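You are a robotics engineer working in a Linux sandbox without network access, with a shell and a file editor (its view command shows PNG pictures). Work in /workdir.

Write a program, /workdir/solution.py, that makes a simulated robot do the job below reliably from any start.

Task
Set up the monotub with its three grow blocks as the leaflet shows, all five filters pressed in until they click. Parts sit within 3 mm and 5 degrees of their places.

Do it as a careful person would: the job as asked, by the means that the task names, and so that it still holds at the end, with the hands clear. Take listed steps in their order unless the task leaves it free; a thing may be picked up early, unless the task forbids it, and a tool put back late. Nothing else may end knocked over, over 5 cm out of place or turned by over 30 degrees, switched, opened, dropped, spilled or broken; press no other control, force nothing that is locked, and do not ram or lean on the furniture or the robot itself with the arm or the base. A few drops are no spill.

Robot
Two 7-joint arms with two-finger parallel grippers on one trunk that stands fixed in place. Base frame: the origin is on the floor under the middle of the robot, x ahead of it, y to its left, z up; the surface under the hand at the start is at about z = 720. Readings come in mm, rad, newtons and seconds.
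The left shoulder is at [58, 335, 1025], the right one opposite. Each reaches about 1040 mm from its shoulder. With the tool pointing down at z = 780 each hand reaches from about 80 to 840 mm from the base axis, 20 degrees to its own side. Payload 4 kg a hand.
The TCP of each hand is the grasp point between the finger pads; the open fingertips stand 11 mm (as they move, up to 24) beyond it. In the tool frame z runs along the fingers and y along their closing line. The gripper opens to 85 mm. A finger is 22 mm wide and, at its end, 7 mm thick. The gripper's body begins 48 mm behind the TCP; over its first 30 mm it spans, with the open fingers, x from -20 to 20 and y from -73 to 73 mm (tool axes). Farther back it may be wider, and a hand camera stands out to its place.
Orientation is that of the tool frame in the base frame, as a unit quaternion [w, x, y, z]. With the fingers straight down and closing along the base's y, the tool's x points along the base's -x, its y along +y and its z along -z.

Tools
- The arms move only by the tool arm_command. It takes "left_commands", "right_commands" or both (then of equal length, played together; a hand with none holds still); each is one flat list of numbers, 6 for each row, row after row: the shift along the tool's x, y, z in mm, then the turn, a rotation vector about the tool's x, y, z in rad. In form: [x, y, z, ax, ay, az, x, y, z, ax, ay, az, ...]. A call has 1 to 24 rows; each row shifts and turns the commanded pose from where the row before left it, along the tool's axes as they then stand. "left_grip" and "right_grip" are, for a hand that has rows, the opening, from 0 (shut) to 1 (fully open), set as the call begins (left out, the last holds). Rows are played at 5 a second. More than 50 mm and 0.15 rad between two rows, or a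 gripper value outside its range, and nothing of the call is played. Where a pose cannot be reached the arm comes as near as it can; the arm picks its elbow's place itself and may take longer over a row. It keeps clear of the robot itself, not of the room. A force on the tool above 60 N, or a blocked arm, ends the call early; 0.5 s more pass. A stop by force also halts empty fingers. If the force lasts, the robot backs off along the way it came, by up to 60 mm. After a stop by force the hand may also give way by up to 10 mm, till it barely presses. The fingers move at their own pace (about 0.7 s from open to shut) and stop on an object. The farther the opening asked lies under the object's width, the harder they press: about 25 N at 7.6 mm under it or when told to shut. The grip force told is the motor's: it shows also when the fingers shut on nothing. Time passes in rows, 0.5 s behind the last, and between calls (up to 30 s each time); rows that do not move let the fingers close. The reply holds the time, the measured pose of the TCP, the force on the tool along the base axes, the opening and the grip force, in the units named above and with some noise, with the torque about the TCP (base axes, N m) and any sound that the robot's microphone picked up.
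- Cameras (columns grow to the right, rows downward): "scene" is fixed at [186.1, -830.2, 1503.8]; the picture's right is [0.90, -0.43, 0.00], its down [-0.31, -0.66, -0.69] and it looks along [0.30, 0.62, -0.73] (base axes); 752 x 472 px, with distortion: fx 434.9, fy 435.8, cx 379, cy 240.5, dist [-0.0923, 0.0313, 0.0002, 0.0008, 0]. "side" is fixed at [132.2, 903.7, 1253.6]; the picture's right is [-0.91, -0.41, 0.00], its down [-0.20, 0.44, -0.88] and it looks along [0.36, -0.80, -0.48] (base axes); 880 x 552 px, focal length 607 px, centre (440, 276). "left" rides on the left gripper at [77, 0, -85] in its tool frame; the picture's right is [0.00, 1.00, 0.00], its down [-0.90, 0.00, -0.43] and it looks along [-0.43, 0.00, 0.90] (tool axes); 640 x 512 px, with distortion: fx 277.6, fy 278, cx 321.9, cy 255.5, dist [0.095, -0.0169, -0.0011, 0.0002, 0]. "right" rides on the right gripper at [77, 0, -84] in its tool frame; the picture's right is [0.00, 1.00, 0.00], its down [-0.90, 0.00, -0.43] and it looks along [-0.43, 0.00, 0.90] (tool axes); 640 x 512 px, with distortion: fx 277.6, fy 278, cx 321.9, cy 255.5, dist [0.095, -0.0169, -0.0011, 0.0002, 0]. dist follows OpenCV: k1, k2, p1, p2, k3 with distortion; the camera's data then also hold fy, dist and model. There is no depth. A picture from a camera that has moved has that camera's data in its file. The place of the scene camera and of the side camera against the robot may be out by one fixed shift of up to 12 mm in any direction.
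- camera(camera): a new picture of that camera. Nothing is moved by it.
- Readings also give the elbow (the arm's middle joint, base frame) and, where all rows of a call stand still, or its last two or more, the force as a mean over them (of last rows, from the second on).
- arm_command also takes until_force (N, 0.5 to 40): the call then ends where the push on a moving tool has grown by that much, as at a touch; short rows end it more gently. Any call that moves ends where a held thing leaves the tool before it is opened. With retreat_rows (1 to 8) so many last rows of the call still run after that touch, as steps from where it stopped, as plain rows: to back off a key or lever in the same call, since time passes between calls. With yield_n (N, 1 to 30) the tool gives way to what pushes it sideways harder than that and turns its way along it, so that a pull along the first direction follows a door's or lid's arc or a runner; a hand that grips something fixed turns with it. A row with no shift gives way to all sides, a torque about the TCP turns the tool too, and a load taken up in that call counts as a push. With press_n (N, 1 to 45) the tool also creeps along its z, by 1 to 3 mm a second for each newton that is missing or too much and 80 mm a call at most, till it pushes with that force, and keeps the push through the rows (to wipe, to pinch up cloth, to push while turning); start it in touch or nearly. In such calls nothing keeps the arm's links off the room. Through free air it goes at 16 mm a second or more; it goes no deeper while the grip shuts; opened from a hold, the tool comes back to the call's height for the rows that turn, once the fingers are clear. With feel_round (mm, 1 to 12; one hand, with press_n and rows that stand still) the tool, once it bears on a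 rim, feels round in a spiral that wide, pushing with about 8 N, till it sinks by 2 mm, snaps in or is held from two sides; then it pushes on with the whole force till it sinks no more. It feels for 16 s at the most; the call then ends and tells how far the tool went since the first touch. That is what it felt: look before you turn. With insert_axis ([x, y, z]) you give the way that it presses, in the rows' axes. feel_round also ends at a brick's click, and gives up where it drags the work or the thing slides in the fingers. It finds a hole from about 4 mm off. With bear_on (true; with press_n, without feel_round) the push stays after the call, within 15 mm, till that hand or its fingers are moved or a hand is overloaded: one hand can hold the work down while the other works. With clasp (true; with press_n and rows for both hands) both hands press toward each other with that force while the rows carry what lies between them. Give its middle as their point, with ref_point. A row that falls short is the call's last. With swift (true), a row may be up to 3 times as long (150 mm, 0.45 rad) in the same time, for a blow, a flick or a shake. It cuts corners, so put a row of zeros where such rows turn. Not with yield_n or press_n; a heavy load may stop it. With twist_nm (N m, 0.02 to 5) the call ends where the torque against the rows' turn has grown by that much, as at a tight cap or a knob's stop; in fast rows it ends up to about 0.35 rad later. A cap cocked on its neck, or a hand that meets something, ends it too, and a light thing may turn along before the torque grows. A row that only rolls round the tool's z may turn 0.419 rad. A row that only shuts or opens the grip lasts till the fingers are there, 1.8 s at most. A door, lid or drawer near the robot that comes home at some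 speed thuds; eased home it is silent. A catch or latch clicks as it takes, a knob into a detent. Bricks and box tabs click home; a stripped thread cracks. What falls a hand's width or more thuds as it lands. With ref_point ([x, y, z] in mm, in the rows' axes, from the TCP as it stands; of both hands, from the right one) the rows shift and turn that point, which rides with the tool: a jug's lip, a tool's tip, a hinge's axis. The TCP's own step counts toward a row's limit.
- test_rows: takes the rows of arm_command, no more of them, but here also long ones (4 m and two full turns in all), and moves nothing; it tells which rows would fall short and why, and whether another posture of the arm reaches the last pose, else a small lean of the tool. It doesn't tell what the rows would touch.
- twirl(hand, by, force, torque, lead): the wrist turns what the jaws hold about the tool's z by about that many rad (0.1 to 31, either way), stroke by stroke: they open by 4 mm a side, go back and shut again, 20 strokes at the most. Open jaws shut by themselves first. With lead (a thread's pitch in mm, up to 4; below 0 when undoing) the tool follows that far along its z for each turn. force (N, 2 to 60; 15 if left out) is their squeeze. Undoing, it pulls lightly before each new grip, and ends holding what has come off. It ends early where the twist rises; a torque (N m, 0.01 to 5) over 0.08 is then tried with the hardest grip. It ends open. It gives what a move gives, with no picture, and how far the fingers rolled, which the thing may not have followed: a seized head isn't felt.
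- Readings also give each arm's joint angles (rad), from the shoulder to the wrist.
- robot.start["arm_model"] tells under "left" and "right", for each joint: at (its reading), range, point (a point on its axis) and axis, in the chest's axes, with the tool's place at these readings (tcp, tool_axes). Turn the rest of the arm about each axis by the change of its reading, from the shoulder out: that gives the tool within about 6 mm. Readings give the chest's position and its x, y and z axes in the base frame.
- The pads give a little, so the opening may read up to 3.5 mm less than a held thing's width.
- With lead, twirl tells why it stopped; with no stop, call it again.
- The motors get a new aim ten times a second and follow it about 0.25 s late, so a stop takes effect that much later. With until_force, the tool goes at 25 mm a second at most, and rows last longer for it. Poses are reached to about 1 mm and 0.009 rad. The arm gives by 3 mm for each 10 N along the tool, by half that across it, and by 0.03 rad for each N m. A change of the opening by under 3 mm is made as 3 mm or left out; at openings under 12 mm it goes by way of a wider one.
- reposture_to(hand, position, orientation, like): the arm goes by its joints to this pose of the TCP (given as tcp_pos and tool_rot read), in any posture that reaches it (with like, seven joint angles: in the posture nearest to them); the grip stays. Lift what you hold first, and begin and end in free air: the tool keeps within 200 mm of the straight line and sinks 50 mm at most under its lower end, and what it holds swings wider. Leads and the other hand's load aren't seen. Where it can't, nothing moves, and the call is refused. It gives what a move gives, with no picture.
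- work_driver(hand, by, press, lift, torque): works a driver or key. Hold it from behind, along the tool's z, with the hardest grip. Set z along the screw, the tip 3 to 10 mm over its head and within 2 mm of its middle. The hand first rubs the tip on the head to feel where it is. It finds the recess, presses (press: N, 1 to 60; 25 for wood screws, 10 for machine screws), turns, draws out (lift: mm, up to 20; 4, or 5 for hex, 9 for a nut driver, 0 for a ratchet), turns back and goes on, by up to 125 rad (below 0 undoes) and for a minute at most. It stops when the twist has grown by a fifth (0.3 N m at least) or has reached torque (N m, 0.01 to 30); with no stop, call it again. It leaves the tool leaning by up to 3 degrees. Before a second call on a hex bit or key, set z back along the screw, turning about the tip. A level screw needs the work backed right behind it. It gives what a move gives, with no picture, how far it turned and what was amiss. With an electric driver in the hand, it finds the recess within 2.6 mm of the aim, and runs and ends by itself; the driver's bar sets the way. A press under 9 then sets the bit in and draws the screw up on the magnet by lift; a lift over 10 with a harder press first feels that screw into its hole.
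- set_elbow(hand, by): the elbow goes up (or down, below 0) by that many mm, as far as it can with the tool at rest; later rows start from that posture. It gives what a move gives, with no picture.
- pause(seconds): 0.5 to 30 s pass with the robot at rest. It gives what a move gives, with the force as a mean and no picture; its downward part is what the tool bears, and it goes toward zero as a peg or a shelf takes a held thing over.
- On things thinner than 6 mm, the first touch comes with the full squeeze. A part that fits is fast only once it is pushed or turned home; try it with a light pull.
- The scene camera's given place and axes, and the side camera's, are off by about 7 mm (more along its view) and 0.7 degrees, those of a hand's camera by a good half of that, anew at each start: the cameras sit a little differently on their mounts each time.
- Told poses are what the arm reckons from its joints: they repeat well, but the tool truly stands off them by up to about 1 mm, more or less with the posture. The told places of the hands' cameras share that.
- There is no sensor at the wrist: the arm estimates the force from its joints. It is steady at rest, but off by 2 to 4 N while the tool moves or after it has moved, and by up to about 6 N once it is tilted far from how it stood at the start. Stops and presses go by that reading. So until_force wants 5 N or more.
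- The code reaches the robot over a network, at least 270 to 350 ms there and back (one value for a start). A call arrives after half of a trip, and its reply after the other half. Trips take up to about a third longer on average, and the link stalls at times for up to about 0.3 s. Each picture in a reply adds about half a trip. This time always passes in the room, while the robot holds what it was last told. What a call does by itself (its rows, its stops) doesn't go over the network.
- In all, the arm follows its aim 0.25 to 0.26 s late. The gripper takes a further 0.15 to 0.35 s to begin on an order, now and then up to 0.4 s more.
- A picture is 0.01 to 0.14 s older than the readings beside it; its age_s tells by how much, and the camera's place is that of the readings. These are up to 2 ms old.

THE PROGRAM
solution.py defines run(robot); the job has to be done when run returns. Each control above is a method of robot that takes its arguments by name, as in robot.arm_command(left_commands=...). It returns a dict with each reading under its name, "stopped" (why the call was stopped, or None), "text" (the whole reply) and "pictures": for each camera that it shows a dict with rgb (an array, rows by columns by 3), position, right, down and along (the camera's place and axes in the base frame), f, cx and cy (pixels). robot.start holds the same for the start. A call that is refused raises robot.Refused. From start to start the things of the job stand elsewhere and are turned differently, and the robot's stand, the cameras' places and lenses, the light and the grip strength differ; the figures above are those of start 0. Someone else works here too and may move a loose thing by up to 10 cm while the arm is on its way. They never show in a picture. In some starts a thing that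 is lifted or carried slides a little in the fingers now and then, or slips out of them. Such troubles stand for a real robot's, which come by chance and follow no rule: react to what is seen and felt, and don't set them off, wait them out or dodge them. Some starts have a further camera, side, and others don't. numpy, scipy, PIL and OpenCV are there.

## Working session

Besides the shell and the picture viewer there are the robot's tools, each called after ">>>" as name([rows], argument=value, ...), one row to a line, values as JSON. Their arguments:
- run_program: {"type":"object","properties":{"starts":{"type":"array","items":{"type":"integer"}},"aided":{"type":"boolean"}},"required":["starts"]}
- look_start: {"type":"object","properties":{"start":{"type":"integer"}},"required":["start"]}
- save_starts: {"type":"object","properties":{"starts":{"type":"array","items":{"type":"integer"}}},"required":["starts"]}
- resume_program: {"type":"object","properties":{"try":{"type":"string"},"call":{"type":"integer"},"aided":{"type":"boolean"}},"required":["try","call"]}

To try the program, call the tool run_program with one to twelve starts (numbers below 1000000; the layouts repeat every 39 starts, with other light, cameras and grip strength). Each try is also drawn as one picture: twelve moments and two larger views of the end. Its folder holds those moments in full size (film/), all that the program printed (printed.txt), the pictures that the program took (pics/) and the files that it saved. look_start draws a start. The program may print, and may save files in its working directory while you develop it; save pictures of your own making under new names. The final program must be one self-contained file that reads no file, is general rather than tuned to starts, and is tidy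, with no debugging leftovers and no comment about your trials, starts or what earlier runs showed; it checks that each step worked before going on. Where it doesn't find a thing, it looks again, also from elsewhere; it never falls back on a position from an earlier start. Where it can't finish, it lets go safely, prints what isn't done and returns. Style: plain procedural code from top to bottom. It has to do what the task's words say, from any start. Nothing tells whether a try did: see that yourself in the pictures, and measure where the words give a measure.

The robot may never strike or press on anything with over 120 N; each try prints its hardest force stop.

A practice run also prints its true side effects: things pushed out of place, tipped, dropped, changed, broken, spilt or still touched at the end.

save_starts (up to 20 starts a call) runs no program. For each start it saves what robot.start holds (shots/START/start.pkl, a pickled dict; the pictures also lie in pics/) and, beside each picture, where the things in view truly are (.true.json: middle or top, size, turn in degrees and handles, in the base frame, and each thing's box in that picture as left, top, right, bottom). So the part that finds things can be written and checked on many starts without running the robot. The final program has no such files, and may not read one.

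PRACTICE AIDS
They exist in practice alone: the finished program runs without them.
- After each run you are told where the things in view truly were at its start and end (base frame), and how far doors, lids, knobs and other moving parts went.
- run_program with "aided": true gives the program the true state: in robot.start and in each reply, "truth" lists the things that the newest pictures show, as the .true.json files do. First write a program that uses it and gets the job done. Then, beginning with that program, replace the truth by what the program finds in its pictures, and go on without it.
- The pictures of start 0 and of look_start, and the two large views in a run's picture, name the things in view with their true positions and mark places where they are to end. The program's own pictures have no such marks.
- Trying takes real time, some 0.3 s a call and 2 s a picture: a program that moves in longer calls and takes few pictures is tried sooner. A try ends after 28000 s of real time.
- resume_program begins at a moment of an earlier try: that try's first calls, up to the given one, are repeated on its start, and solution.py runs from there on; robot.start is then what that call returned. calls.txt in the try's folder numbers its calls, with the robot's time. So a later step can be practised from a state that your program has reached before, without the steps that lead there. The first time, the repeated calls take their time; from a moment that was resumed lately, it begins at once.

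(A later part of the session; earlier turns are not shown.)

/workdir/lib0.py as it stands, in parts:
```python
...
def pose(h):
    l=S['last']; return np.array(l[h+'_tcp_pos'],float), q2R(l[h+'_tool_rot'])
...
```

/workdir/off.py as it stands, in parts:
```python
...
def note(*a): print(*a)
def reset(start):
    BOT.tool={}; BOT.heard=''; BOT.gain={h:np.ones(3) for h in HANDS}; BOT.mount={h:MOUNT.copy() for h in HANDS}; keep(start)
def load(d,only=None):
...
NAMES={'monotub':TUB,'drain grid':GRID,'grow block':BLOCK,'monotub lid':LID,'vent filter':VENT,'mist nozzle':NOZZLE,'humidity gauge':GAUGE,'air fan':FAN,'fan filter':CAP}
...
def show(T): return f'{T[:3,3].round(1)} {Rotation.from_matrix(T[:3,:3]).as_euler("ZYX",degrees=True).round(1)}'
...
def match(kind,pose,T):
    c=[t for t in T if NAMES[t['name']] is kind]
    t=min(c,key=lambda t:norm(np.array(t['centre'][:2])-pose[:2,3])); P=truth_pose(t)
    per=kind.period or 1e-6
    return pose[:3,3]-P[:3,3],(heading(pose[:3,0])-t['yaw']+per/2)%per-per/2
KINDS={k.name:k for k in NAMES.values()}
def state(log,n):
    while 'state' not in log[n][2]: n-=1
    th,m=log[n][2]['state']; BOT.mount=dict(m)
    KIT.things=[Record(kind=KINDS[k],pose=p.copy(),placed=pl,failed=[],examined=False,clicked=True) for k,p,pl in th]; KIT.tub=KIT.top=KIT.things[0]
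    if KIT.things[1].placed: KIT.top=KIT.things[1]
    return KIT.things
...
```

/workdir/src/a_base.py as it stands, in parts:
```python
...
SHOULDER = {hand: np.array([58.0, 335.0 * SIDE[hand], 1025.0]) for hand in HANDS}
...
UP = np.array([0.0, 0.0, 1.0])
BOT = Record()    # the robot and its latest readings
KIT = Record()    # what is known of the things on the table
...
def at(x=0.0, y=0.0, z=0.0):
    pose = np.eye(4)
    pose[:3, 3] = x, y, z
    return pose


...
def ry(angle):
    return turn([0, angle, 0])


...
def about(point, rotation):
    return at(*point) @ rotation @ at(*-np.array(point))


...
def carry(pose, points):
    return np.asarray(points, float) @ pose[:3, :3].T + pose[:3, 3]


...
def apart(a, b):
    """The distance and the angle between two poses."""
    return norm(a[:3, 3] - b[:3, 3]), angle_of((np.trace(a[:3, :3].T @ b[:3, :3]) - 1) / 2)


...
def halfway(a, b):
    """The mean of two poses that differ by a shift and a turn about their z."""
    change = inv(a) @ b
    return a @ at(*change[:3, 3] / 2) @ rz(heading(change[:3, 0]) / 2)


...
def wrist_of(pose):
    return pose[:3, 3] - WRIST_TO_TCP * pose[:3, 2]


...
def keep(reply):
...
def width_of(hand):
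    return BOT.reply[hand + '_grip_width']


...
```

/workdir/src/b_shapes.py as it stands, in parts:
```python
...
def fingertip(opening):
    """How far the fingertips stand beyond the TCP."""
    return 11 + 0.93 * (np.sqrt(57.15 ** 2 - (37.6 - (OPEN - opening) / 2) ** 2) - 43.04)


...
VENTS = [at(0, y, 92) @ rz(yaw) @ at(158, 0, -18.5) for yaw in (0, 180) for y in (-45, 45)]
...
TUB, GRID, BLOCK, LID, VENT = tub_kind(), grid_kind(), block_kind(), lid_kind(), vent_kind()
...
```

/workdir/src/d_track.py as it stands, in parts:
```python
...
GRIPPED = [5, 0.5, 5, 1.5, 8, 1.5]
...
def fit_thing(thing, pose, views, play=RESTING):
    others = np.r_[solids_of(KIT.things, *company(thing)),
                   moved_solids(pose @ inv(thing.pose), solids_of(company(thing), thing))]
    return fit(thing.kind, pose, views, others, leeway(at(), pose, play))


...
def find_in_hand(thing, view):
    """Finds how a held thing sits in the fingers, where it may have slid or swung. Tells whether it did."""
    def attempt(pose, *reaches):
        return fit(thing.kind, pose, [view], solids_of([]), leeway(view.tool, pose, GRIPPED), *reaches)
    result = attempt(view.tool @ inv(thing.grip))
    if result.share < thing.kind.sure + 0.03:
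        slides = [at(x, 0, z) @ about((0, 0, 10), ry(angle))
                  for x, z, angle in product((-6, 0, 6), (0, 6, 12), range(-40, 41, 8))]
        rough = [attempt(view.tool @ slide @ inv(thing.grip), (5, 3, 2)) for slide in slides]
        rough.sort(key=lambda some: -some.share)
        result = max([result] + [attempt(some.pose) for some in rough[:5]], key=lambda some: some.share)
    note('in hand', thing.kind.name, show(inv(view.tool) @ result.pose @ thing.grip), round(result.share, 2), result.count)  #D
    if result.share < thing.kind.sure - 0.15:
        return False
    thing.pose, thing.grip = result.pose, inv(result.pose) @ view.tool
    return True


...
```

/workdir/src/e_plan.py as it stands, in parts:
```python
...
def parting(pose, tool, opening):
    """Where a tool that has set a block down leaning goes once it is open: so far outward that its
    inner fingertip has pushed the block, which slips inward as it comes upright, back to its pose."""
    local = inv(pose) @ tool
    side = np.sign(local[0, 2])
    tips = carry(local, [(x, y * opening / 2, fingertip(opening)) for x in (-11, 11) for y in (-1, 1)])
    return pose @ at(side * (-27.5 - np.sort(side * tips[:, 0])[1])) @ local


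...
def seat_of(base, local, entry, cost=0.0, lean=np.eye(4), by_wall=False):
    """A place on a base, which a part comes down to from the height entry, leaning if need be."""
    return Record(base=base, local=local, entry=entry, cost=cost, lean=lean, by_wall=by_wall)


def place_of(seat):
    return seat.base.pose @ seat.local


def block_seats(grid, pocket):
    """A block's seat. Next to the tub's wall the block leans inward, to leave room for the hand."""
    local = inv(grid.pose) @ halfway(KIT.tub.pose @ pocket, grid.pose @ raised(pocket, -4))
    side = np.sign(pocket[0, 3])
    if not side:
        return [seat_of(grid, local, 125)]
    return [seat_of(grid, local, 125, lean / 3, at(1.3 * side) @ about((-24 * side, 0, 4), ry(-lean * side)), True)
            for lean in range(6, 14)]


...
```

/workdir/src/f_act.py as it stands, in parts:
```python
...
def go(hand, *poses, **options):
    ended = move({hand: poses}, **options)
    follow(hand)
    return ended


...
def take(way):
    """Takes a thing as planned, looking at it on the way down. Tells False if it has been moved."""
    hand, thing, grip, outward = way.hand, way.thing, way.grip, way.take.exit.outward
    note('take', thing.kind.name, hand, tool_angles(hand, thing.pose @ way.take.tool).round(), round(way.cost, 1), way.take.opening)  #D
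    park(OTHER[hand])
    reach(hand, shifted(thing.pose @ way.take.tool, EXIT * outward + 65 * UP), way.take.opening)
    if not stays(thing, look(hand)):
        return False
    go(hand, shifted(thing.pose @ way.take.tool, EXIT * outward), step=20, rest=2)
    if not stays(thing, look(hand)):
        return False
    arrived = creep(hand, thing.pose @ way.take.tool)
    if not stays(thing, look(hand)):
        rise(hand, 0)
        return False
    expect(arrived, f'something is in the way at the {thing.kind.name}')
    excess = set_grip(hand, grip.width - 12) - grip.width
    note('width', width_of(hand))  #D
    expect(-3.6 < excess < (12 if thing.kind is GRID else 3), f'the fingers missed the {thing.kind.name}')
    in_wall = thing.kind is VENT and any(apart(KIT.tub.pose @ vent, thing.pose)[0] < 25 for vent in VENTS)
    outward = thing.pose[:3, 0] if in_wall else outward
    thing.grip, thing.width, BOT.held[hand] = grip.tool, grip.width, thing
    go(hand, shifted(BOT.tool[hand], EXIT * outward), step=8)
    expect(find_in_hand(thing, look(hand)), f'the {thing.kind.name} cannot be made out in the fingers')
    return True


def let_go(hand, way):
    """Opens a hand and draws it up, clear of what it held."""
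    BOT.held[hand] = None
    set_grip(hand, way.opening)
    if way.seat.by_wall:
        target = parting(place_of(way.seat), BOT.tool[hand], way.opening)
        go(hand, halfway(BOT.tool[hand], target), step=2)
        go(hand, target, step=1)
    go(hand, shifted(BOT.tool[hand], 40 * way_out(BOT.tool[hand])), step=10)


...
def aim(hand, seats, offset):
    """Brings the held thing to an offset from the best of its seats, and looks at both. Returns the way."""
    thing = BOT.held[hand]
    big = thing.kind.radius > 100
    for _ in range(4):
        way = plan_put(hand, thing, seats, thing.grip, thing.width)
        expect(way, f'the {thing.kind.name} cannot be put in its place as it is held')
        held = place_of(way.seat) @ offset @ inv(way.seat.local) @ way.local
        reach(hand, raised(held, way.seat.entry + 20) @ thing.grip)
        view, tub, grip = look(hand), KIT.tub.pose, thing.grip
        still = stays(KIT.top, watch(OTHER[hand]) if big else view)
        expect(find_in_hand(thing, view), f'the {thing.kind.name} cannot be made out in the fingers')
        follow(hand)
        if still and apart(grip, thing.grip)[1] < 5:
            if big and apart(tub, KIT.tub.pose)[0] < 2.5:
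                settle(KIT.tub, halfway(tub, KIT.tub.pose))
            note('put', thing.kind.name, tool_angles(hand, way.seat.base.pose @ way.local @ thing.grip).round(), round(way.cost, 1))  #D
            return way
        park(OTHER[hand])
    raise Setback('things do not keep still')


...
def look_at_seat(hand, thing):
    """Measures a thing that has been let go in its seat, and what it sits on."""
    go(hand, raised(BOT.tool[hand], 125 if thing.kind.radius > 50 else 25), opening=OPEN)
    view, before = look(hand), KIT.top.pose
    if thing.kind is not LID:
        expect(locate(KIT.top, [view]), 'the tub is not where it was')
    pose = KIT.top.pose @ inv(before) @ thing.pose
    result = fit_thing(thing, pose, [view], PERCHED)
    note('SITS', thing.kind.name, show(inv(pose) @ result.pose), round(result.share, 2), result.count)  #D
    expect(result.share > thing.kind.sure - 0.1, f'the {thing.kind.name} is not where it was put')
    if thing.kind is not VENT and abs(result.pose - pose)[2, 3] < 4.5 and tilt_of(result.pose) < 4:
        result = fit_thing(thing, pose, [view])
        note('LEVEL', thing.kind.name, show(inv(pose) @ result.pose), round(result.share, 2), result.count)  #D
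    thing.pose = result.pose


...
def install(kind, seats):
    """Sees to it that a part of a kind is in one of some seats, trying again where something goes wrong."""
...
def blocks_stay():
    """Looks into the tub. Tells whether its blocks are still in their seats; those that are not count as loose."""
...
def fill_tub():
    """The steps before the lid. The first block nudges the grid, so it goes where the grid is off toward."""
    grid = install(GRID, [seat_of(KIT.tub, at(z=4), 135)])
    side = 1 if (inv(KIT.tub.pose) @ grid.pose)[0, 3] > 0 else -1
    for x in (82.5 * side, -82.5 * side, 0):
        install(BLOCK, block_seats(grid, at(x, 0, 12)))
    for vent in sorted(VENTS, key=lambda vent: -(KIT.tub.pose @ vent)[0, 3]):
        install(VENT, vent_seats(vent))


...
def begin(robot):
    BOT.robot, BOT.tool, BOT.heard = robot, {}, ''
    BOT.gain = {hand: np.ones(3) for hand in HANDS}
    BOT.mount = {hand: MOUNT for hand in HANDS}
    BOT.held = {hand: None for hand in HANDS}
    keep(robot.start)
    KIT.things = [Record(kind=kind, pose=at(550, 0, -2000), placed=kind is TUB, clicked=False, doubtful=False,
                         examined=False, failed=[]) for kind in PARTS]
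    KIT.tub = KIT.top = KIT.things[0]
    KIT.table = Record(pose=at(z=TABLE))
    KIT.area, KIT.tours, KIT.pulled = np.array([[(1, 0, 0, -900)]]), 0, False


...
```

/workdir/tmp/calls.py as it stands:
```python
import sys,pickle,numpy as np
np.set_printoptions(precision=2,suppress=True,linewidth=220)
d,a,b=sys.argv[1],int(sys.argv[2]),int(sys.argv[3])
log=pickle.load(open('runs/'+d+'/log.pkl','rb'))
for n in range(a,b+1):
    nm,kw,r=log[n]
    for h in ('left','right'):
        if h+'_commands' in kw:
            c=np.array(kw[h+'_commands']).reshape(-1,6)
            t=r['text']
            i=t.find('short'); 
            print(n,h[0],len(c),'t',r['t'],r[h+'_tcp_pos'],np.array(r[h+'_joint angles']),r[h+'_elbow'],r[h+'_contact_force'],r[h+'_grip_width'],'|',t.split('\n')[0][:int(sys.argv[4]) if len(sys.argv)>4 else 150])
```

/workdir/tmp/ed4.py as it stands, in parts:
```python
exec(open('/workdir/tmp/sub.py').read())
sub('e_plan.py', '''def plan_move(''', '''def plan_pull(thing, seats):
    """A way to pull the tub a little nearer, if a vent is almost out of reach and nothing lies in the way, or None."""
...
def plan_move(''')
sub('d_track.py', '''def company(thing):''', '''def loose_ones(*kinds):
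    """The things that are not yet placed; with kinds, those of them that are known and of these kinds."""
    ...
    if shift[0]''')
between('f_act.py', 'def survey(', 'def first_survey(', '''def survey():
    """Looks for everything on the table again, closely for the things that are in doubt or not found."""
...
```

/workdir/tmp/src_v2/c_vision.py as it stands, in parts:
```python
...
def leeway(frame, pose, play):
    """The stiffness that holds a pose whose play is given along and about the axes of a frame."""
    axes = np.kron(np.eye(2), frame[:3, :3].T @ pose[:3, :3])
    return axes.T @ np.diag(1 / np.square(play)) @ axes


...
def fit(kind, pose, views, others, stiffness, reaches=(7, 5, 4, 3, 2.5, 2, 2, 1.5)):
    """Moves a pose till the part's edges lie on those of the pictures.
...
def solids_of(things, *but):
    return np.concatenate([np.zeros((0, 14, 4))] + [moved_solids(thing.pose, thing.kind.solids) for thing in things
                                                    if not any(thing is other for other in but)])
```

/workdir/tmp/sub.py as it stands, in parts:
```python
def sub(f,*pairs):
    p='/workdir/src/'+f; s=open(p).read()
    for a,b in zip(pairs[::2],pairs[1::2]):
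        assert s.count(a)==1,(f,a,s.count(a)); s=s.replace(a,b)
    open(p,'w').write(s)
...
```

```bash
cd /workdir && export OPENBLAS_NUM_THREADS=1 && cat > tmp/part.py <<'E'
import sys; sys.path.insert(0,'/workdir')
from off import *
import off
off.note=lambda *a:None
def toolof(r,h):
    w,x,y,z=r[h+'_tool_rot']; T=at(*r[h+'_tcp_pos']); T[:3,:3]=Rotation.from_quat([x,y,z,w]).as_matrix(); return T
for d in sorted(sum([glob.glob(a) for a in sys.argv[1:]],[]),key=lambda d:int(d.split('start')[-1])):
    L=open(d+'/log.txt').read().split('\n'); jobs=[]
    for l in L:
        if ' take ' in l: hand='left' if ' left ' in l else 'right'
        if ' put grow' in l: put=l
        if ' lowered ' in l: low=int(l.split()[0])
        if ' SITS grow' in l: jobs.append((hand,low,int(l.split()[0]),put))
    views,log=load(d,{j[2] for j in jobs})
    for (hand,low,c,put),v in zip(jobs,views):
        th0=state(log,low); T0=th0[0].pose
        th=state(log,c+1); T=fit_thing(th[0],th[0].pose,[v]).pose
        tool=toolof(log[low][2],hand)
        b=min(th[3:6],key=lambda b:norm(b.pose[:2,3]-tool[:2,3])); P=fit_thing(b,b.pose,[v]).pose
        p=(inv(T)@P)[:3,3]
        if abs(p[0])<40: continue
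        s=np.sign(p[0]); row=[]
        for k in range(low,low+4):
            r=log[k][2]; w=r[hand+'_grip_width']; loc=inv(T0)@toolof(r,hand)
            tips=carry(loc,[(x,y*w/2,fingertip(w)) for x in(-11,11) for y in(-1,1)])
            row.append('%.1f(w%.1f f%.1f)'%(np.sort(s*tips[:,0])[1]-55,w,s*(np.array(r[hand+'_contact_force'])@T0[:3,0])))
        print(d[9:],hand,put.split('block')[1][:20],'tip',*row,'| block out %.1f'%(s*p[0]-82.5),'in T0 %.1f'%(s*(inv(T0)@P)[0,3]-82.5))
E
python3 tmp/part.py 'runs/021*'
```

```text
start1 left  [179.   5. -11.] 5. tip -5.2(w54.7 f0.1) -8.5(w61.7 f0.8) -5.0(w61.2 f-0.9) -0.2(w61.7 f-1.4) | block out -0.1 in T0 0.3
start1 left  [180.   0.  10.] 6. tip -3.6(w54.7 f-0.3) -6.6(w61.7 f2.2) -4.5(w61.2 f-1.0) -0.4(w61.7 f-1.9) | block out -1.2 in T0 -1.3
start2 left  [ 93.   0. -11.] 4. tip -4.5(w54.7 f0.6) -8.0(w61.6 f2.0) -4.2(w61.6 f0.5) -0.3(w61.6 f0.5) | block out -0.8 in T0 -0.5
start2 left  [93.  0. 11.] 4.6 tip -4.3(w54.7 f-0.9) -7.4(w61.6 f2.1) -4.7(w61.6 f-0.4) 0.3(w61.6 f-0.5) | block out -0.2 in T0 0.0
start10 left  [180.   1.  11.] 6. tip -5.0(w55.0 f2.0) -8.0(w61.6 f3.6) -4.5(w61.2 f1.2) 0.1(w61.6 f-0.1) | block out 0.0 in T0 -0.2
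start10 left  [180.   0. -10.] 4. tip -5.0(w55.0 f1.4) -7.9(w61.6 f2.2) -4.4(w61.2 f0.9) -0.6(w61.6 f0.2) | block out -0.9 in T0 -1.2
start12 left  [177.   0. -11.] 5. tip -4.2(w54.8 f-1.5) -7.6(w61.6 f0.6) -4.1(w61.2 f-0.7) -0.2(w61.6 f-1.0) | block out -0.6 in T0 -0.2
start12 left  [178.   0.  10.] 6. tip -3.6(w54.8 f-0.1) -6.8(w61.6 f2.0) -4.1(w61.6 f-0.2) -1.0(w61.6 f-1.9) | block out -1.2 in T0 -1.6
start15 left  [168.  -0.  11.] 7. tip -4.7(w54.7 f1.8) -8.0(w61.9 f3.8) -4.4(w61.6 f1.8) -0.3(w61.6 f0.4) | block out -0.7 in T0 -1.1
start15 left  [168.   0. -11.] 4. tip -5.7(w54.7 f-0.4) -7.1(w61.9 f1.4) -5.4(w61.6 f-0.0) -1.4(w61.6 f-3.4) | block out -1.5 in T0 -1.0
start18 left  [165.  -0. -11.] 5. tip -4.0(w54.9 f-0.9) -7.8(w61.9 f1.3) -3.7(w61.6 f0.3) 0.6(w61.6 f-1.7) | block out -0.3 in T0 -0.4
start18 right  [-191.   19.   12.] tip -5.5(w55.2 f-0.1) -8.0(w61.9 f2.5) -5.7(w61.6 f1.0) -1.5(w61.6 f-1.0) | block out -1.1 in T0 -0.9
start20 left  [92.  0. 10.] 5.4 tip -3.7(w54.8 f-2.5) -6.6(w61.6 f0.4) -4.2(w61.6 f-2.1) 1.1(w61.6 f-2.0) | block out 0.6 in T0 0.5
start20 left  [ 91.   0. -12.] 4. tip -6.8(w54.8 f0.4) -9.9(w62.0 f2.7) -5.9(w61.6 f0.5) -0.6(w61.6 f-0.3) | block out -1.1 in T0 -1.5
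start21 left  [179.   5. -11.] 5. tip -4.9(w54.9 f0.7) -8.3(w61.2 f0.7) -4.0(w61.6 f-1.1) -0.3(w61.6 f-0.7) | block out 2.4 in T0 -0.1
start21 left  [183.  10.  11.] 7. tip -5.2(w55.3 f-2.7) -7.3(w61.6 f0.7) -5.3(w61.2 f-2.5) -0.3(w61.6 f-2.6) | block out -1.1 in T0 -1.3
start28 left  [152.   0.  12.] 5. tip -5.1(w55.2 f0.1) -7.9(w61.6 f1.3) -4.7(w61.6 f-0.6) 0.5(w61.6 f-1.7) | block out 0.9 in T0 0.3
start28 left  [152.   0. -11.] 4. tip -6.0(w54.8 f-0.2) -9.4(w61.6 f0.6) -5.3(w61.6 f0.1) -0.9(w61.6 f-1.1) | block out -1.5 in T0 -1.3
start36 left  [75. 10. 11.] 6.4 tip -4.6(w54.7 f-1.9) -8.0(w61.5 f-1.3) -4.7(w61.5 f-1.4) 0.1(w61.5 f-4.1) | block out -0.6 in T0 -0.3
start36 left  [74.  5. 14.] 5.4 tip -3.9(w56.8 f-2.2) -6.4(w61.2 f-2.9) -3.7(w61.2 f-2.2) -0.5(w61.2 f-2.8) | block out -0.6 in T0 -0.9
start36 left  [ 70.  14. -12.] 7. tip -5.0(w55.3 f2.5) -7.6(w62.1 f3.8) -5.4(w62.1 f2.2) -1.6(w61.5 f0.8) | block out -1.7 in T0 -1.3
```

View /workdir/start0/pics/000_scene.png

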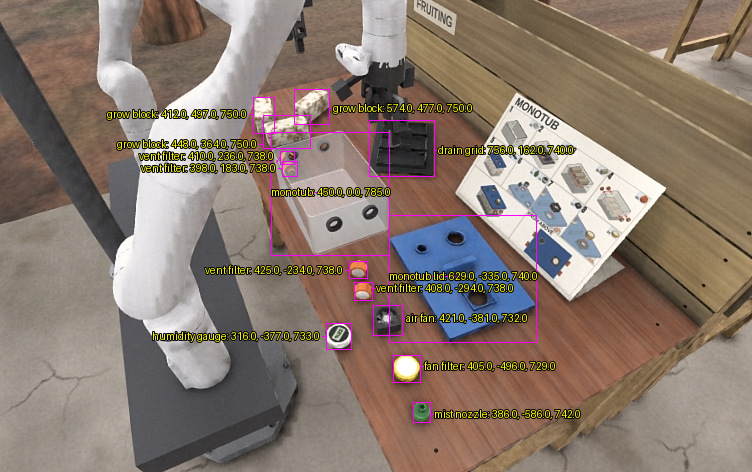

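```bash
cd /workdir && export OPENBLAS_NUM_THREADS=1 && sed -n '170,215p' runs/021_start36/log.txt | cut -c1-220 | grep -v "tumble\|locate \(mist\|hum\|fan\|lid\)"; python3 tmp/calls.py 021_start36 244 256 0 | cut -c1-220
```

```text
242 t553 in hand vent filter (0.1 0.1 0.2 | 0.3 -0.3 -0.3) 0.77 81
244 t560 locate tub (2.0 -3.6 -0.0 | -0.0 0.0 1.2) 0.8 136
244 t560 in hand vent filter (-1.3 -0.0 2.0 | 0.0 4.6 0.1) 0.81 77
244 t560 put vent filter [-198.   -4.    0.] 2.7
246 t566 locate tub (0.1 0.7 -0.0 | -0.0 -0.0 -0.0) 0.81 258
246 t566 trim left -0.32 0.81 258
249 t573 locate tub (0.1 -0.6 -0.0 | -0.0 0.0 -0.0) 0.78 139
249 t573 in hand vent filter (-0.1 -0.0 0.1 | -0.0 0.1 0.0) 0.78 77
252 t581 SETBACK something is in the way at the vent
256 t593 aside (460.0 80.0 720.0 | 0.0 0.0 120.0) [-60.  -4.   0.] 12.5
259 t603 in hand vent filter (-0.1 -0.1 -0.0 | -0.1 0.5 0.1) 0.73 77
273 t632 locate tub (-1.6 -0.2 -0.0 | 0.0 -0.0 -0.2) 0.86 1446
273 t632 locate vent filter (-0.2 -0.6 -0.0 | 0.0 0.0 0.4) 0.78 230
273 t632 locate vent filter (0.3 -0.3 0.0 | 0.0 -0.0 -0.2) 0.8 335
273 t632 sightings [(0.63, array([464.,  82., 738.])), (0.48, array([642., 146., 738.])), (0.47, array([508., 168., 738.])), (0.41, array([470.,  80., 772.])), (0.33, array([512., 162., 772.])), (0.31, array([480.,  76.,
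282 t665 EXAMINED vent filter (460.1 81.5 720.0 | 0.0 0.0 119.8) 0.94
282 t665 take vent filter right [-59.   0.  -0.] 19.4 52
285 t683 locate vent filter (-0.3 0.4 -0.0 | -0.0 0.0 -0.2) 0.87 87
287 t686 locate vent filter (-0.0 0.2 -0.0 | 0.0 0.0 -0.1) 0.93 85
289 t689 locate vent filter (0.3 -0.0 -0.0 | 0.0 0.0 -0.0) 0.86 80
290 t692 width 36.7
292 t694 in hand vent filter (-0.5 -0.1 -1.0 | -0.3 -0.0 0.2) 0.8 79
295 t702 locate tub (-0.1 -0.7 -0.0 | -0.0 0.0 0.0) 0.81 138
295 t702 in hand vent filter (-1.1 0.1 1.0 | -0.1 3.6 -0.1) 0.78 77
295 t702 put vent filter [-198.   -4.   -0.] 2.8
297 t709 locate tub (-0.2 0.8 0.0 | 0.0 -0.0 0.0) 0.77 258
297 t709 trim left 0.55 0.77 257
300 t716 locate tub (-0.1 -0.3 -0.0 | -0.0 0.0 -0.1) 0.82 136
300 t716 in hand vent filter (0.0 0.0 0.0 | 0.1 -0.0 -0.2) 0.78 77
245 l 23 t 566.5 [437.4, -109.9, 918.7] [ 0.38  0.82 -0.8   1.28  0.46  1.14  0.74] [347.1, 223.0, 1313.9] [-0.4, 2.2, 0.5] 30.4 | 
247 l 14 t 570.8 [440.5, -109.1, 860.6] [ 0.39  0.89 -0.75  1.35  0.5   1.01  0.72] [362.1, 213.0, 1293.0] [1.8, -0.4, 2.2] 30.4 | 
248 l 3 t 572.8 [440.3, -109.1, 860.6] [ 0.39  0.89 -0.75  1.35  0.5   1.01  0.72] [362.1, 213.0, 1293.0] [0.5, -0.5, 1.8] 2.7 | 
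250 r 4 t 575.3 [739.4, -222.4, 887.4] [ 0.18  1.23  0.32  0.25 -0.33  1.75 -0.41] [451.8, -265.1, 1164.1] [-0.5, -1.2, 0.5] 36.7 | 
251 r 18 t 579.7 [749.8, -215.0, 828.5] [ 0.19  1.28  0.31  0.31 -0.32  1.63 -0.41] [457.9, -258.1, 1142.1] [-0.4, -1.6, 0.1] 36.7 | 
252 r 3 t 581.2 [750.3, -214.6, 828.3] [ 0.18  1.31  0.31  0.25 -0.33  1.66 -0.41] [460.8, -261.0, 1132.0] [-0.2, -0.9, -0.5] 36.7 | 
253 l 3 t 583.0 [440.3, -109.1, 860.6] [ 0.39  0.89 -0.75  1.35  0.5   1.01  0.72] [362.1, 213.0, 1293.0] [1.6, -1.0, 1.5] 18.9 | 
254 l 4 t 584.7 [439.8, -109.0, 905.6] [ 0.39  0.84 -0.78  1.3   0.46  1.11  0.74] [348.9, 219.9, 1310.0] [0.6, 0.0, 0.7] 18.9 | 
255 l 4 t 586.3 [440.4, -109.3, 1000.0] [ 0.41  0.75 -0.81  1.12  0.4   1.34  0.78] [324.0, 224.9, 1335.0] [1.4, 0.3, 0.7] 18.9 | 
256 l 24 t 592.8 [380.5, 500.4, 1019.2] [-0.74  0.18 -0.28  1.76  0.05  1.21  0.44] [110.0, 382.9, 1439.2] [2.1, 0.2, 0.8] 85.2 | 
```

```bash
cd /workdir && export OPENBLAS_NUM_THREADS=1 && python3 - <<'E'
from off import *
log=pickle.load(open('runs/021_start36/log.pkl','rb')); reset(log[0][2])
for n in (244,249,250,251,252,300,301,302,303,304,305):
    r=log[n][2]; keep(r); th=state(log,n); T=BOT.tool['right']
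    v=min(VENTS,key=lambda v:norm((th[0].pose@v)[:2,3]-T[:2,3]))
    print(n,log[n][0],show(T),'wrist',round(norm(wrist_of(T)-SHOULDER['right']),1),'vs vent',carry(inv(th[0].pose@v),T[None,:3,3]).round(1),np.round(r['right_joint angles'],2),r['stopped'],r['text'][:0])
print(log[251][2]['text'][:900]); print(log[252][2]['text'][:600])
print(np.reshape(log[251][1]['right_commands'],(-1,6)).round(2))
E
```

```text
Traceback (most recent call last):
  File "<stdin>", line 4, in <module>
  File "src", line 178, in keep
KeyError: 'left_tool_rot'
```

```bash
cd /workdir && export OPENBLAS_NUM_THREADS=1 && python3 - <<'E'
from off import *
log=pickle.load(open('runs/021_start36/log.pkl','rb')); reset(log[0][2])
for n in (243,250,251,252,301,302,303,304,305):
    r=log[n][2]
    if 'left_tool_rot' not in r: continue
    keep(r); th=state(log,n); T=BOT.tool['right']
    v=min(VENTS,key=lambda v:norm((th[0].pose@v)[:2,3]-T[:2,3]))
    print(n,log[n][0],show(T),'wrist',round(norm(wrist_of(T)-SHOULDER['right']),1),'vs vent',carry(inv(th[0].pose@v),T[None,:3,3]).round(1),np.round(r['right_joint angles'],2),r['stopped'],r['text'][:0])
print(log[251][2]['text'][:200]); print(log[252][2]['text'][:200])
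print(np.reshape(log[251][1]['right_commands'],(-1,6)).round(2)[[0,1,-4,-3,-2,-1]])
print(np.reshape(log[252][1]['right_commands'],(-1,6)).round(2))
E
```

```text
243 arm_command [ 744.  -210.6  930.6] [ -18.8   -0.5 -179.9] wrist 727.2 vs vent [[ 22.2  -0.  137.1]] [ 0.22  1.13  0.34  0.34 -0.31  1.69 -0.44] None 
250 arm_command [ 739.4 -222.4  887.4] [-17.6   4.3 179.4] wrist 732.9 vs vent [[ 18.3 -12.8  93.9]] [ 0.18  1.23  0.32  0.25 -0.32  1.75 -0.41] None 
251 arm_command [ 749.8 -215.   828.5] [-17.6   3.9 179.9] wrist 729.9 vs vent [[26.  -2.6 35. ]] [ 0.19  1.28  0.31  0.31 -0.32  1.63 -0.41] None 
252 arm_command [ 750.3 -214.6  828.3] [-17.6   4.4 179.9] wrist 732.5 vs vent [[26.4 -2.1 34.8]] [ 0.18  1.31  0.31  0.25 -0.33  1.66 -0.42] None 
301 arm_command [ 744.6 -221.5  886.2] [ -17.9    3.6 -179.5] wrist 731.8 vs vent [[25.2 -9.  92.7]] [ 0.19  1.22  0.43  0.27 -0.44  1.72 -0.39] None 
302 arm_command [ 753.  -215.1  826.4] [ -18.     3.5 -179.6] wrist 729.6 vs vent [[31.2 -0.3 32.9]] [ 0.21  1.28  0.42  0.32 -0.43  1.61 -0.39] None 
303 arm_command [ 753.7 -215.8  824.7] [ -17.9    3.6 -179.5] wrist 729.7 vs vent [[32.1 -0.8 31.2]] [ 0.2   1.29  0.42  0.31 -0.43  1.62 -0.39] None 
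304 arm_command [ 738.9 -209.6  826.2] [-17.9   3.2 180. ] wrist 716.4 vs vent [[16.1  0.6 32.7]] [ 0.26  1.22  0.48  0.5  -0.47  1.53 -0.35] None 
305 arm_command [ 738.8 -209.7  826.3] [-17.9   3.2 180. ] wrist 716.3 vs vent [[16.1  0.5 32.8]] [ 0.26  1.21  0.48  0.51 -0.47  1.52 -0.35] None 
t: 579.7
left_tcp_pos: [440.3, -109.1, 860.6]
left_tool_rot: [-0.07, -0.59, 0.803, -0.05]
left_contact_force: [0.6, -1.0, 1.7]
left_torque: [0.22, 0.16, -0.19]
left_grip_width: 2.7
left_grip_force: 23
t: 581.2
left_tcp_pos: [440.3, -109.1, 860.6]
left_tool_rot: [-0.07, -0.59, 0.803, -0.05]
left_contact_force: [0.6, -0.8, 1.6]
left_torque: [-0.08, 0.21, -0.19]
left_grip_width: 2.7
left_grip_force: 2
[[ 0.43 -0.14  4.2   0.    0.    0.  ]
 [ 1.22 -0.53  4.14  0.    0.    0.  ]
 [-0.77 -1.55  0.05  0.    0.    0.  ]
 [-0.78 -1.57  0.05  0.   -0.    0.  ]
 [-0.79 -1.58  0.05  0.    0.    0.  ]
 [ 0.    0.    0.    0.    0.    0.  ]]
[[ 0.99 -0.51  0.04 -0.   -0.    0.  ]
 [-0.91  0.44  0.18 -0.   -0.    0.  ]
 [ 0.    0.    0.    0.    0.    0.  ]]
```

```bash
cd /workdir && cp -r src tmp/src_v3 && python3 - <<'E'
exec(open('/workdir/tmp/sub.py').read())
sub('d_track','''        rough.sort(key=lambda some: -some.share)
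        result = max([result] + [attempt(some.pose) for some in rough[:5]], key=lambda some: some.share)
''','''        rough.sort(key=lambda some: -some.share)
        slid = max((attempt(some.pose) for some in rough[:5]), key=lambda some: some.share)
        result = slid if slid.share > result.share + 0.07 else result
''') if 0 else None
E
cat tmp/sub.py
```

```text
def sub(f,*pairs):
    p='/workdir/src/'+f; s=open(p).read()
    for a,b in zip(pairs[::2],pairs[1::2]):
        assert s.count(a)==1,(f,a,s.count(a)); s=s.replace(a,b)
    open(p,'w').write(s)
def between(f,a,b,new):
    p='/workdir/src/'+f; s=open(p).read(); i=s.index(a); j=s.index(b,i) if b else len(s)
    open(p,'w').write(s[:i]+new+s[j:])
```

```bash
cd /workdir && export OPENBLAS_NUM_THREADS=1 && cat > tmp/inhand.py <<'E'
import sys,re; sys.path.insert(0,'/workdir')
from off import *
import off
off.note=lambda *a:None
for d in sorted(sum([glob.glob(a) for a in sys.argv[1:]],[])):
    if not os.path.exists(d+'/log.txt'): continue
    jobs={}
    for l in open(d+'/log.txt'):
        m=re.match(r'(\d+) t\d+ in hand (.*) \((.*)\) ([\d.]+) (\d+)',l)
        if m:
            v=[float(x) for x in m[3].replace('|','').split()]
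            if norm(v[:3])>2.3 or norm(v[3:])>3: jobs[int(m[1])]=(m[2],v,float(m[4]))
    if not jobs: continue
    views,log=load(d,set(jobs))
    for v in views:
        name,ch,sh=jobs[v.call]; kind=KINDS[name]
        th=state(log,v.call+1); t=min([t for t in th if t.kind is kind],key=lambda t:norm(t.pose[:3,3]-v.tool[:3,3]))
        if not v.truth: continue
        r1=log[v.call+1][2]
        # pose after the measure is stored in the next call's state
        new=t.pose; C=at(*ch[:3]); C[:3,:3]=Rotation.from_euler('xyz',ch[3:],degrees=True).as_matrix()
        old=v.tool@inv(C)@inv(v.tool)@new
        a=fit(kind,old,[v],solids_of([]),leeway(v.tool,old,GRIPPED))
        tr=[x for x in v.truth if NAMES.get(x['name']) is kind]
        if not tr: continue
        x=min(tr,key=lambda x:norm(np.array(x['centre'])-v.tool[:3,3]))
        mid=UP*x['size'][2]/2
        e=lambda P:norm(carry(P,mid)-x['centre'])
        print(d[5:],v.call,name,ch,'share %.2f unslid %.2f'%(sh,a.share),'err old %.1f unslid %.1f new %.1f'%(e(old),e(a.pose),e(new)))
E
python3 tmp/inhand.py 'runs/021*' 'runs/01[6-9]*' 'runs/020*' | cut -c1-170
```

```text
016_start0 539 fan [1.4, -0.1, 3.7, 0.1, -1.4, 0.2] share 0.64 unslid 0.31 err old 4.7 unslid 2.6 new 1.3
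016_start4 335 mist nozzle [-1.7, 0.2, 2.1, 0.4, 0.9, 0.0] share 0.81 unslid 0.83 err old 1.0 unslid 1.4 new 1.5
016_start7 196 grow block [0.0, 0.1, 2.5, 0.3, 0.0, -0.1] share 0.82 unslid 0.82 err old 2.5 unslid 1.7 new 1.7
016_start7 806 humidity gauge [-0.2, 0.1, 5.2, 0.1, -0.2, -0.0] share 0.77 unslid 0.53 err old 5.3 unslid 3.9 new 0.9
017_start15 350 mist nozzle [-1.3, -0.7, -7.7, -2.2, 1.5, 0.1] share 0.63 unslid 0.20 err old 9.4 unslid 7.8 new 2.1
017_start17 78 grow block [-0.1, 0.2, 2.8, 1.0, -0.2, -0.2] share 0.85 unslid 0.85 err old 2.7 unslid 0.3 new 0.3
017_start20 209 vent filter [-1.6, 0.1, 3.7, 0.1, 4.7, -0.4] share 0.80 unslid 0.54 err old 0.9 unslid 4.9 new 4.6
017_start20 479 mist nozzle [-0.9, 0.1, 4.0, 0.4, 1.1, 0.0] share 0.77 unslid 0.80 err old 3.0 unslid 1.8 new 1.9
017_start21 411 mist nozzle [-1.3, -0.1, 2.3, -0.2, -0.5, -0.1] share 0.55 unslid 0.54 err old 0.9 unslid 0.4 new 2.2
017_start21 413 mist nozzle [6.6, 0.0, -0.1, -0.0, -14.9, -0.0] share 0.91 unslid 0.51 err old 1.7 unslid 1.7 new 0.4
017_start23 333 lid [-0.1, -0.0, 6.6, -0.0, 0.1, -0.0] share 0.90 unslid 0.70 err old 6.6 unslid 1.0 new 0.6
017_start24 334 vent filter [-0.9, -0.1, 1.1, -0.2, 3.9, -0.0] share 0.80 unslid 0.80 err old 2.5 unslid 4.4 new 4.5
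021_start1 386 lid [-0.2, -0.0, 2.7, -0.1, 0.1, 0.0] share 0.88 unslid 0.74 err old 3.4 unslid 0.9 new 0.7
021_start20 71 grow block [-0.7, -0.0, 4.6, 0.2, -0.2, 0.0] share 0.82 unslid 0.81 err old 4.7 unslid 1.0 new 1.0
021_start20 217 vent filter [0.9, 0.1, 1.4, 0.1, -3.7, -0.4] share 0.87 unslid 0.87 err old 2.5 unslid 4.7 new 4.7
021_start28 81 grow block [0.1, -0.0, 3.9, -0.2, 0.0, -0.1] share 0.82 unslid 0.82 err old 4.2 unslid 0.7 new 0.7
021_start28 357 mist nozzle [-0.8, 0.0, 6.0, 0.1, 0.4, 0.0] share 0.73 unslid 0.41 err old 4.9 unslid 1.0 new 1.2
021_start36 52 grow block [3.7, -0.0, 0.6, -0.2, -0.3, -0.1] share 0.76 unslid 0.68 err old 0.9 unslid 1.0 new 3.1
021_start36 101 grow block [-0.1, 0.3, 3.7, 1.3, 0.1, -0.1] share 0.66 unslid 0.63 err old 3.6 unslid 1.7 new 1.5
021_start36 154 grow block [-4.5, 0.1, -0.4, 0.2, 0.8, -0.0] share 0.68 unslid 0.65 err old 1.2 unslid 1.4 new 4.6
021_start36 244 vent filter [-1.3, -0.0, 2.0, 0.0, 4.6, 0.1] share 0.81 unslid 0.81 err old 0.9 unslid 3.7 new 3.7
021_start36 295 vent filter [-1.1, 0.1, 1.0, -0.1, 3.6, -0.1] share 0.78 unslid 0.77 err old 2.9 unslid 4.7 new 4.7
021_start36 427 lid [-0.6, -0.0, 5.3, -0.0, -0.0, 0.0] share 0.93 unslid 0.61 err old 5.6 unslid 4.8 new 0.7
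```

```bash
cd /workdir && export OPENBLAS_NUM_THREADS=1 && cat > tmp/inhand2.py <<'E'
import sys,re; sys.path.insert(0,'/workdir')
from off import *
rows=[]
for d in sorted(sum([glob.glob(a) for a in sys.argv[1:]],[])):
    if not os.path.exists(d+'/log.txt'): continue
    log=pickle.load(open(d+'/log.pkl','rb')); reset(log[0][2]); out=[]
    for l in open(d+'/log.txt'):
        m=re.match(r'(\d+) t\d+ in hand vent filter \((.*)\) ([\d.]+) (\d+)',l)
        if not m: continue
        c=int(m[1]); r=log[c][2]
        if not r.get('truth'): continue
        hand=log[c][1]['camera']; k=c
        while 'left_tool_rot' not in log[k][2]: k-=1
        keep(log[k][2]); th=state(log,c+1); tool=BOT.tool[hand]
        t=min([t for t in th if t.kind is VENT],key=lambda t:norm(t.pose[:3,3]-tool[:3,3]))
        tr=[x for x in r['truth'] if x['name']=='vent filter']
        if not tr: continue
        x=min(tr,key=lambda x:norm(np.array(x['centre'])-tool[:3,3]))
        if norm(np.array(x['centre'])-tool[:3,3])>50: continue
        out.append('%d:%.0f/%s/%+.1f'%(c,np.degrees(np.arcsin(t.pose[2,0])),x['tilt'],carry(t.pose,VENT.middle)[2]-x['centre'][2]))
    print(d[5:],*out)
E
python3 tmp/inhand2.py 'runs/021*' | cut -c1-260
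```

```text
021_start1 207:0/90/-0.1 209:-0/90/+0.1 214:-0/90/+0.1 250:1/90/-0.4 252:0/90/-0.3 257:0/90/-0.3 295:-0/90/+0.3 297:0/90/+0.4 302:0/90/+0.3 338:-0/90/-0.3 340:0/90/-0.2 345:0/90/-0.1
021_start10 120:-0/90/+0.4 122:-1/90/-0.5 127:-1/90/-0.5 163:0/90/-0.4 165:-0/91/+0.3 170:-0/91/+0.4 207:0/90/+0.5 209:-0/90/+0.1 214:0/90/+0.1 250:-0/90/-0.2 252:0/90/+0.1 257:0/90/+0.3
021_start12 123:-0/90/-0.1 125:0/90/-0.3 130:0/90/-0.4 169:0/90/+0.0 171:-1/90/-0.2 176:-0/90/-0.1 215:0/90/-0.7 217:-0/90/-0.3 222:-0/90/-0.2 258:0/90/-0.5 260:-0/90/+0.0 265:-0/90/+0.1
021_start15 128:0/90/+0.1 130:0/90/-0.4 135:0/90/-0.3 174:0/90/+0.0 176:0/90/-0.3 181:-0/90/-0.4 218:-1/90/+0.3 220:0/89/-0.8 225:-0/89/-0.8 264:0/90/+0.4 266:0/90/-0.0 271:0/90/+0.0
021_start18 134:0/90/+0.3 136:-0/90/-0.2 141:-0/90/-0.1 183:0/90/-0.0 185:-1/90/-0.4 190:-1/90/-0.5 227:-0/90/-0.3 229:-0/90/-1.0 234:-1/90/-0.9 272:0/90/+0.3 274:0/90/+0.4 279:0/90/+0.2
021_start2 178:0/90/-0.3 180:-0/90/+0.6 185:-0/90/-0.3 217:-0/90/-0.2 219:0/90/-0.9 224:0/90/-0.9 259:-0/90/+0.6 261:0/90/-0.2 266:0/90/-0.1 304:0/90/-0.7 307:-0/90/+0.4 312:-0/90/+0.3
021_start20 131:0/90/-0.0 133:0/90/-0.0 138:0/90/-0.3 171:0/90/-0.2 173:0/90/+0.4 178:0/90/+0.2 214:-0/90/-0.2 217:4/86/-0.6 222:4/86/-0.4 257:-0/90/+0.0 260:0/90/+0.4 265:0/90/-0.5
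021_start21 149:-0/90/-0.4 151:0/90/-0.5 156:0/90/-0.5 197:-0/90/-0.2 199:0/90/-0.6 204:0/90/-0.6 243:-0/90/+0.0 245:0/90/-0.3 250:0/90/-0.3 289:1/90/+0.2 291:-0/91/-0.0 296:-0/91/-0.0
021_start28 137:-0/90/-0.4 139:-0/90/-0.5 144:-0/90/-0.4 188:-0/90/-0.1 190:0/90/-0.7 195:0/90/-0.9 238:0/90/+0.2 240:0/90/+0.0 245:0/90/+0.1 283:-0/90/-0.3 285:-0/90/-0.7 290:-0/90/-0.6
021_start36 201:-0/90/+0.5 203:-0/90/+0.1 208:-0/90/+0.2 242:-0/90/+0.3 244:5/85/+0.3 249:4/86/-0.6 259:1/89/-0.3 292:-0/90/-0.1 295:3/86/-0.6 300:3/86/-0.5 334:-0/90/-0.8 336:-1/90/-0.7 341:-0/90/-0.8 376:0/90/-0.3 378:-1/91/-0.6 383:-1/91/-0.8
```

```bash
cd /workdir && python3 - <<'E'
exec(open('/workdir/tmp/sub.py').read())
sub('d_track.py','''        result = max([result] + [attempt(some.pose) for some in rough[:5]], key=lambda some: some.share)
''','''        slid = max((attempt(some.pose) for some in rough[:5]), key=lambda some: some.share)
        result = slid if slid.share > result.share + 0.1 else result
''')
sub('e_plan.py','at(1.3 * side) @ about((-24 * side, 0, 4), ry(-lean * side))','about((-24 * side, 0, 4), ry(-lean * side))',
 'side * (-27.5 - np.sort','side * (-27.1 - np.sort')
sub('f_act.py','''        target = parting(place_of(way.seat), BOT.tool[hand], way.opening)
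        go(hand, halfway(BOT.tool[hand], target), step=2)
        go(hand, target, step=1)
''','''        target = parting(place_of(way.seat), BOT.tool[hand], width_of(hand))
        for _ in range(3):
            go(hand, halfway(BOT.tool[hand], target), step=1.5)
        go(hand, target, step=1)
''','(12 if thing.kind is GRID else 3)',"{GRID.name: 12, BLOCK.name: 5}.get(thing.kind.name, 3)",
'apart(grip, thing.grip)[1] < 5','apart(grip, thing.grip)[1] < 3',
'''    """The steps before the lid. The first block nudges the grid, so it goes where the grid is off toward."""
    grid = install(GRID, [seat_of(KIT.tub, at(z=4), 135)])
    side = 1 if (inv(KIT.tub.pose) @ grid.pose)[0, 3] > 0 else -1
    for x in (82.5 * side, -82.5 * side, 0):
''','''    """The steps before the lid. The middle block goes in last, as the hand needs its room for the others."""
    grid = install(GRID, [seat_of(KIT.tub, at(z=4), 135)])
    for x in (82.5, -82.5, 0):
''',
'''    pose = KIT.top.pose @ inv(before) @ thing.pose
''','''    if thing.kind is BLOCK:
        KIT.grid.pose = fit_thing(KIT.grid, KIT.grid.pose, [view]).pose
        note('GRID', show(inv(KIT.tub.pose) @ KIT.grid.pose))  #D
    pose = KIT.top.pose @ inv(before) @ thing.pose
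''',
'''    KIT.tub = KIT.top = KIT.things[0]
''','''    KIT.tub, KIT.top, KIT.grid = KIT.things[0], KIT.things[0], KIT.things[2]
''')
E
cat > tmp/x_blocks.py <<'E'


def assemble():
    grid = install(GRID, [seat_of(KIT.tub, at(z=4), 135)])
    for x in (82.5, -82.5, 0):
        install(BLOCK, block_seats(grid, at(x, 0, 12)))
    blocks_stay()
E
./build.sh tmp/x_blocks.py; sed -i 's/KIT.tub=KIT.top=KIT.things\[0\]/KIT.tub=KIT.top=KIT.things[0]; KIT.grid=KIT.things[2]/' off.py
```

```text
1962 solution.py
```

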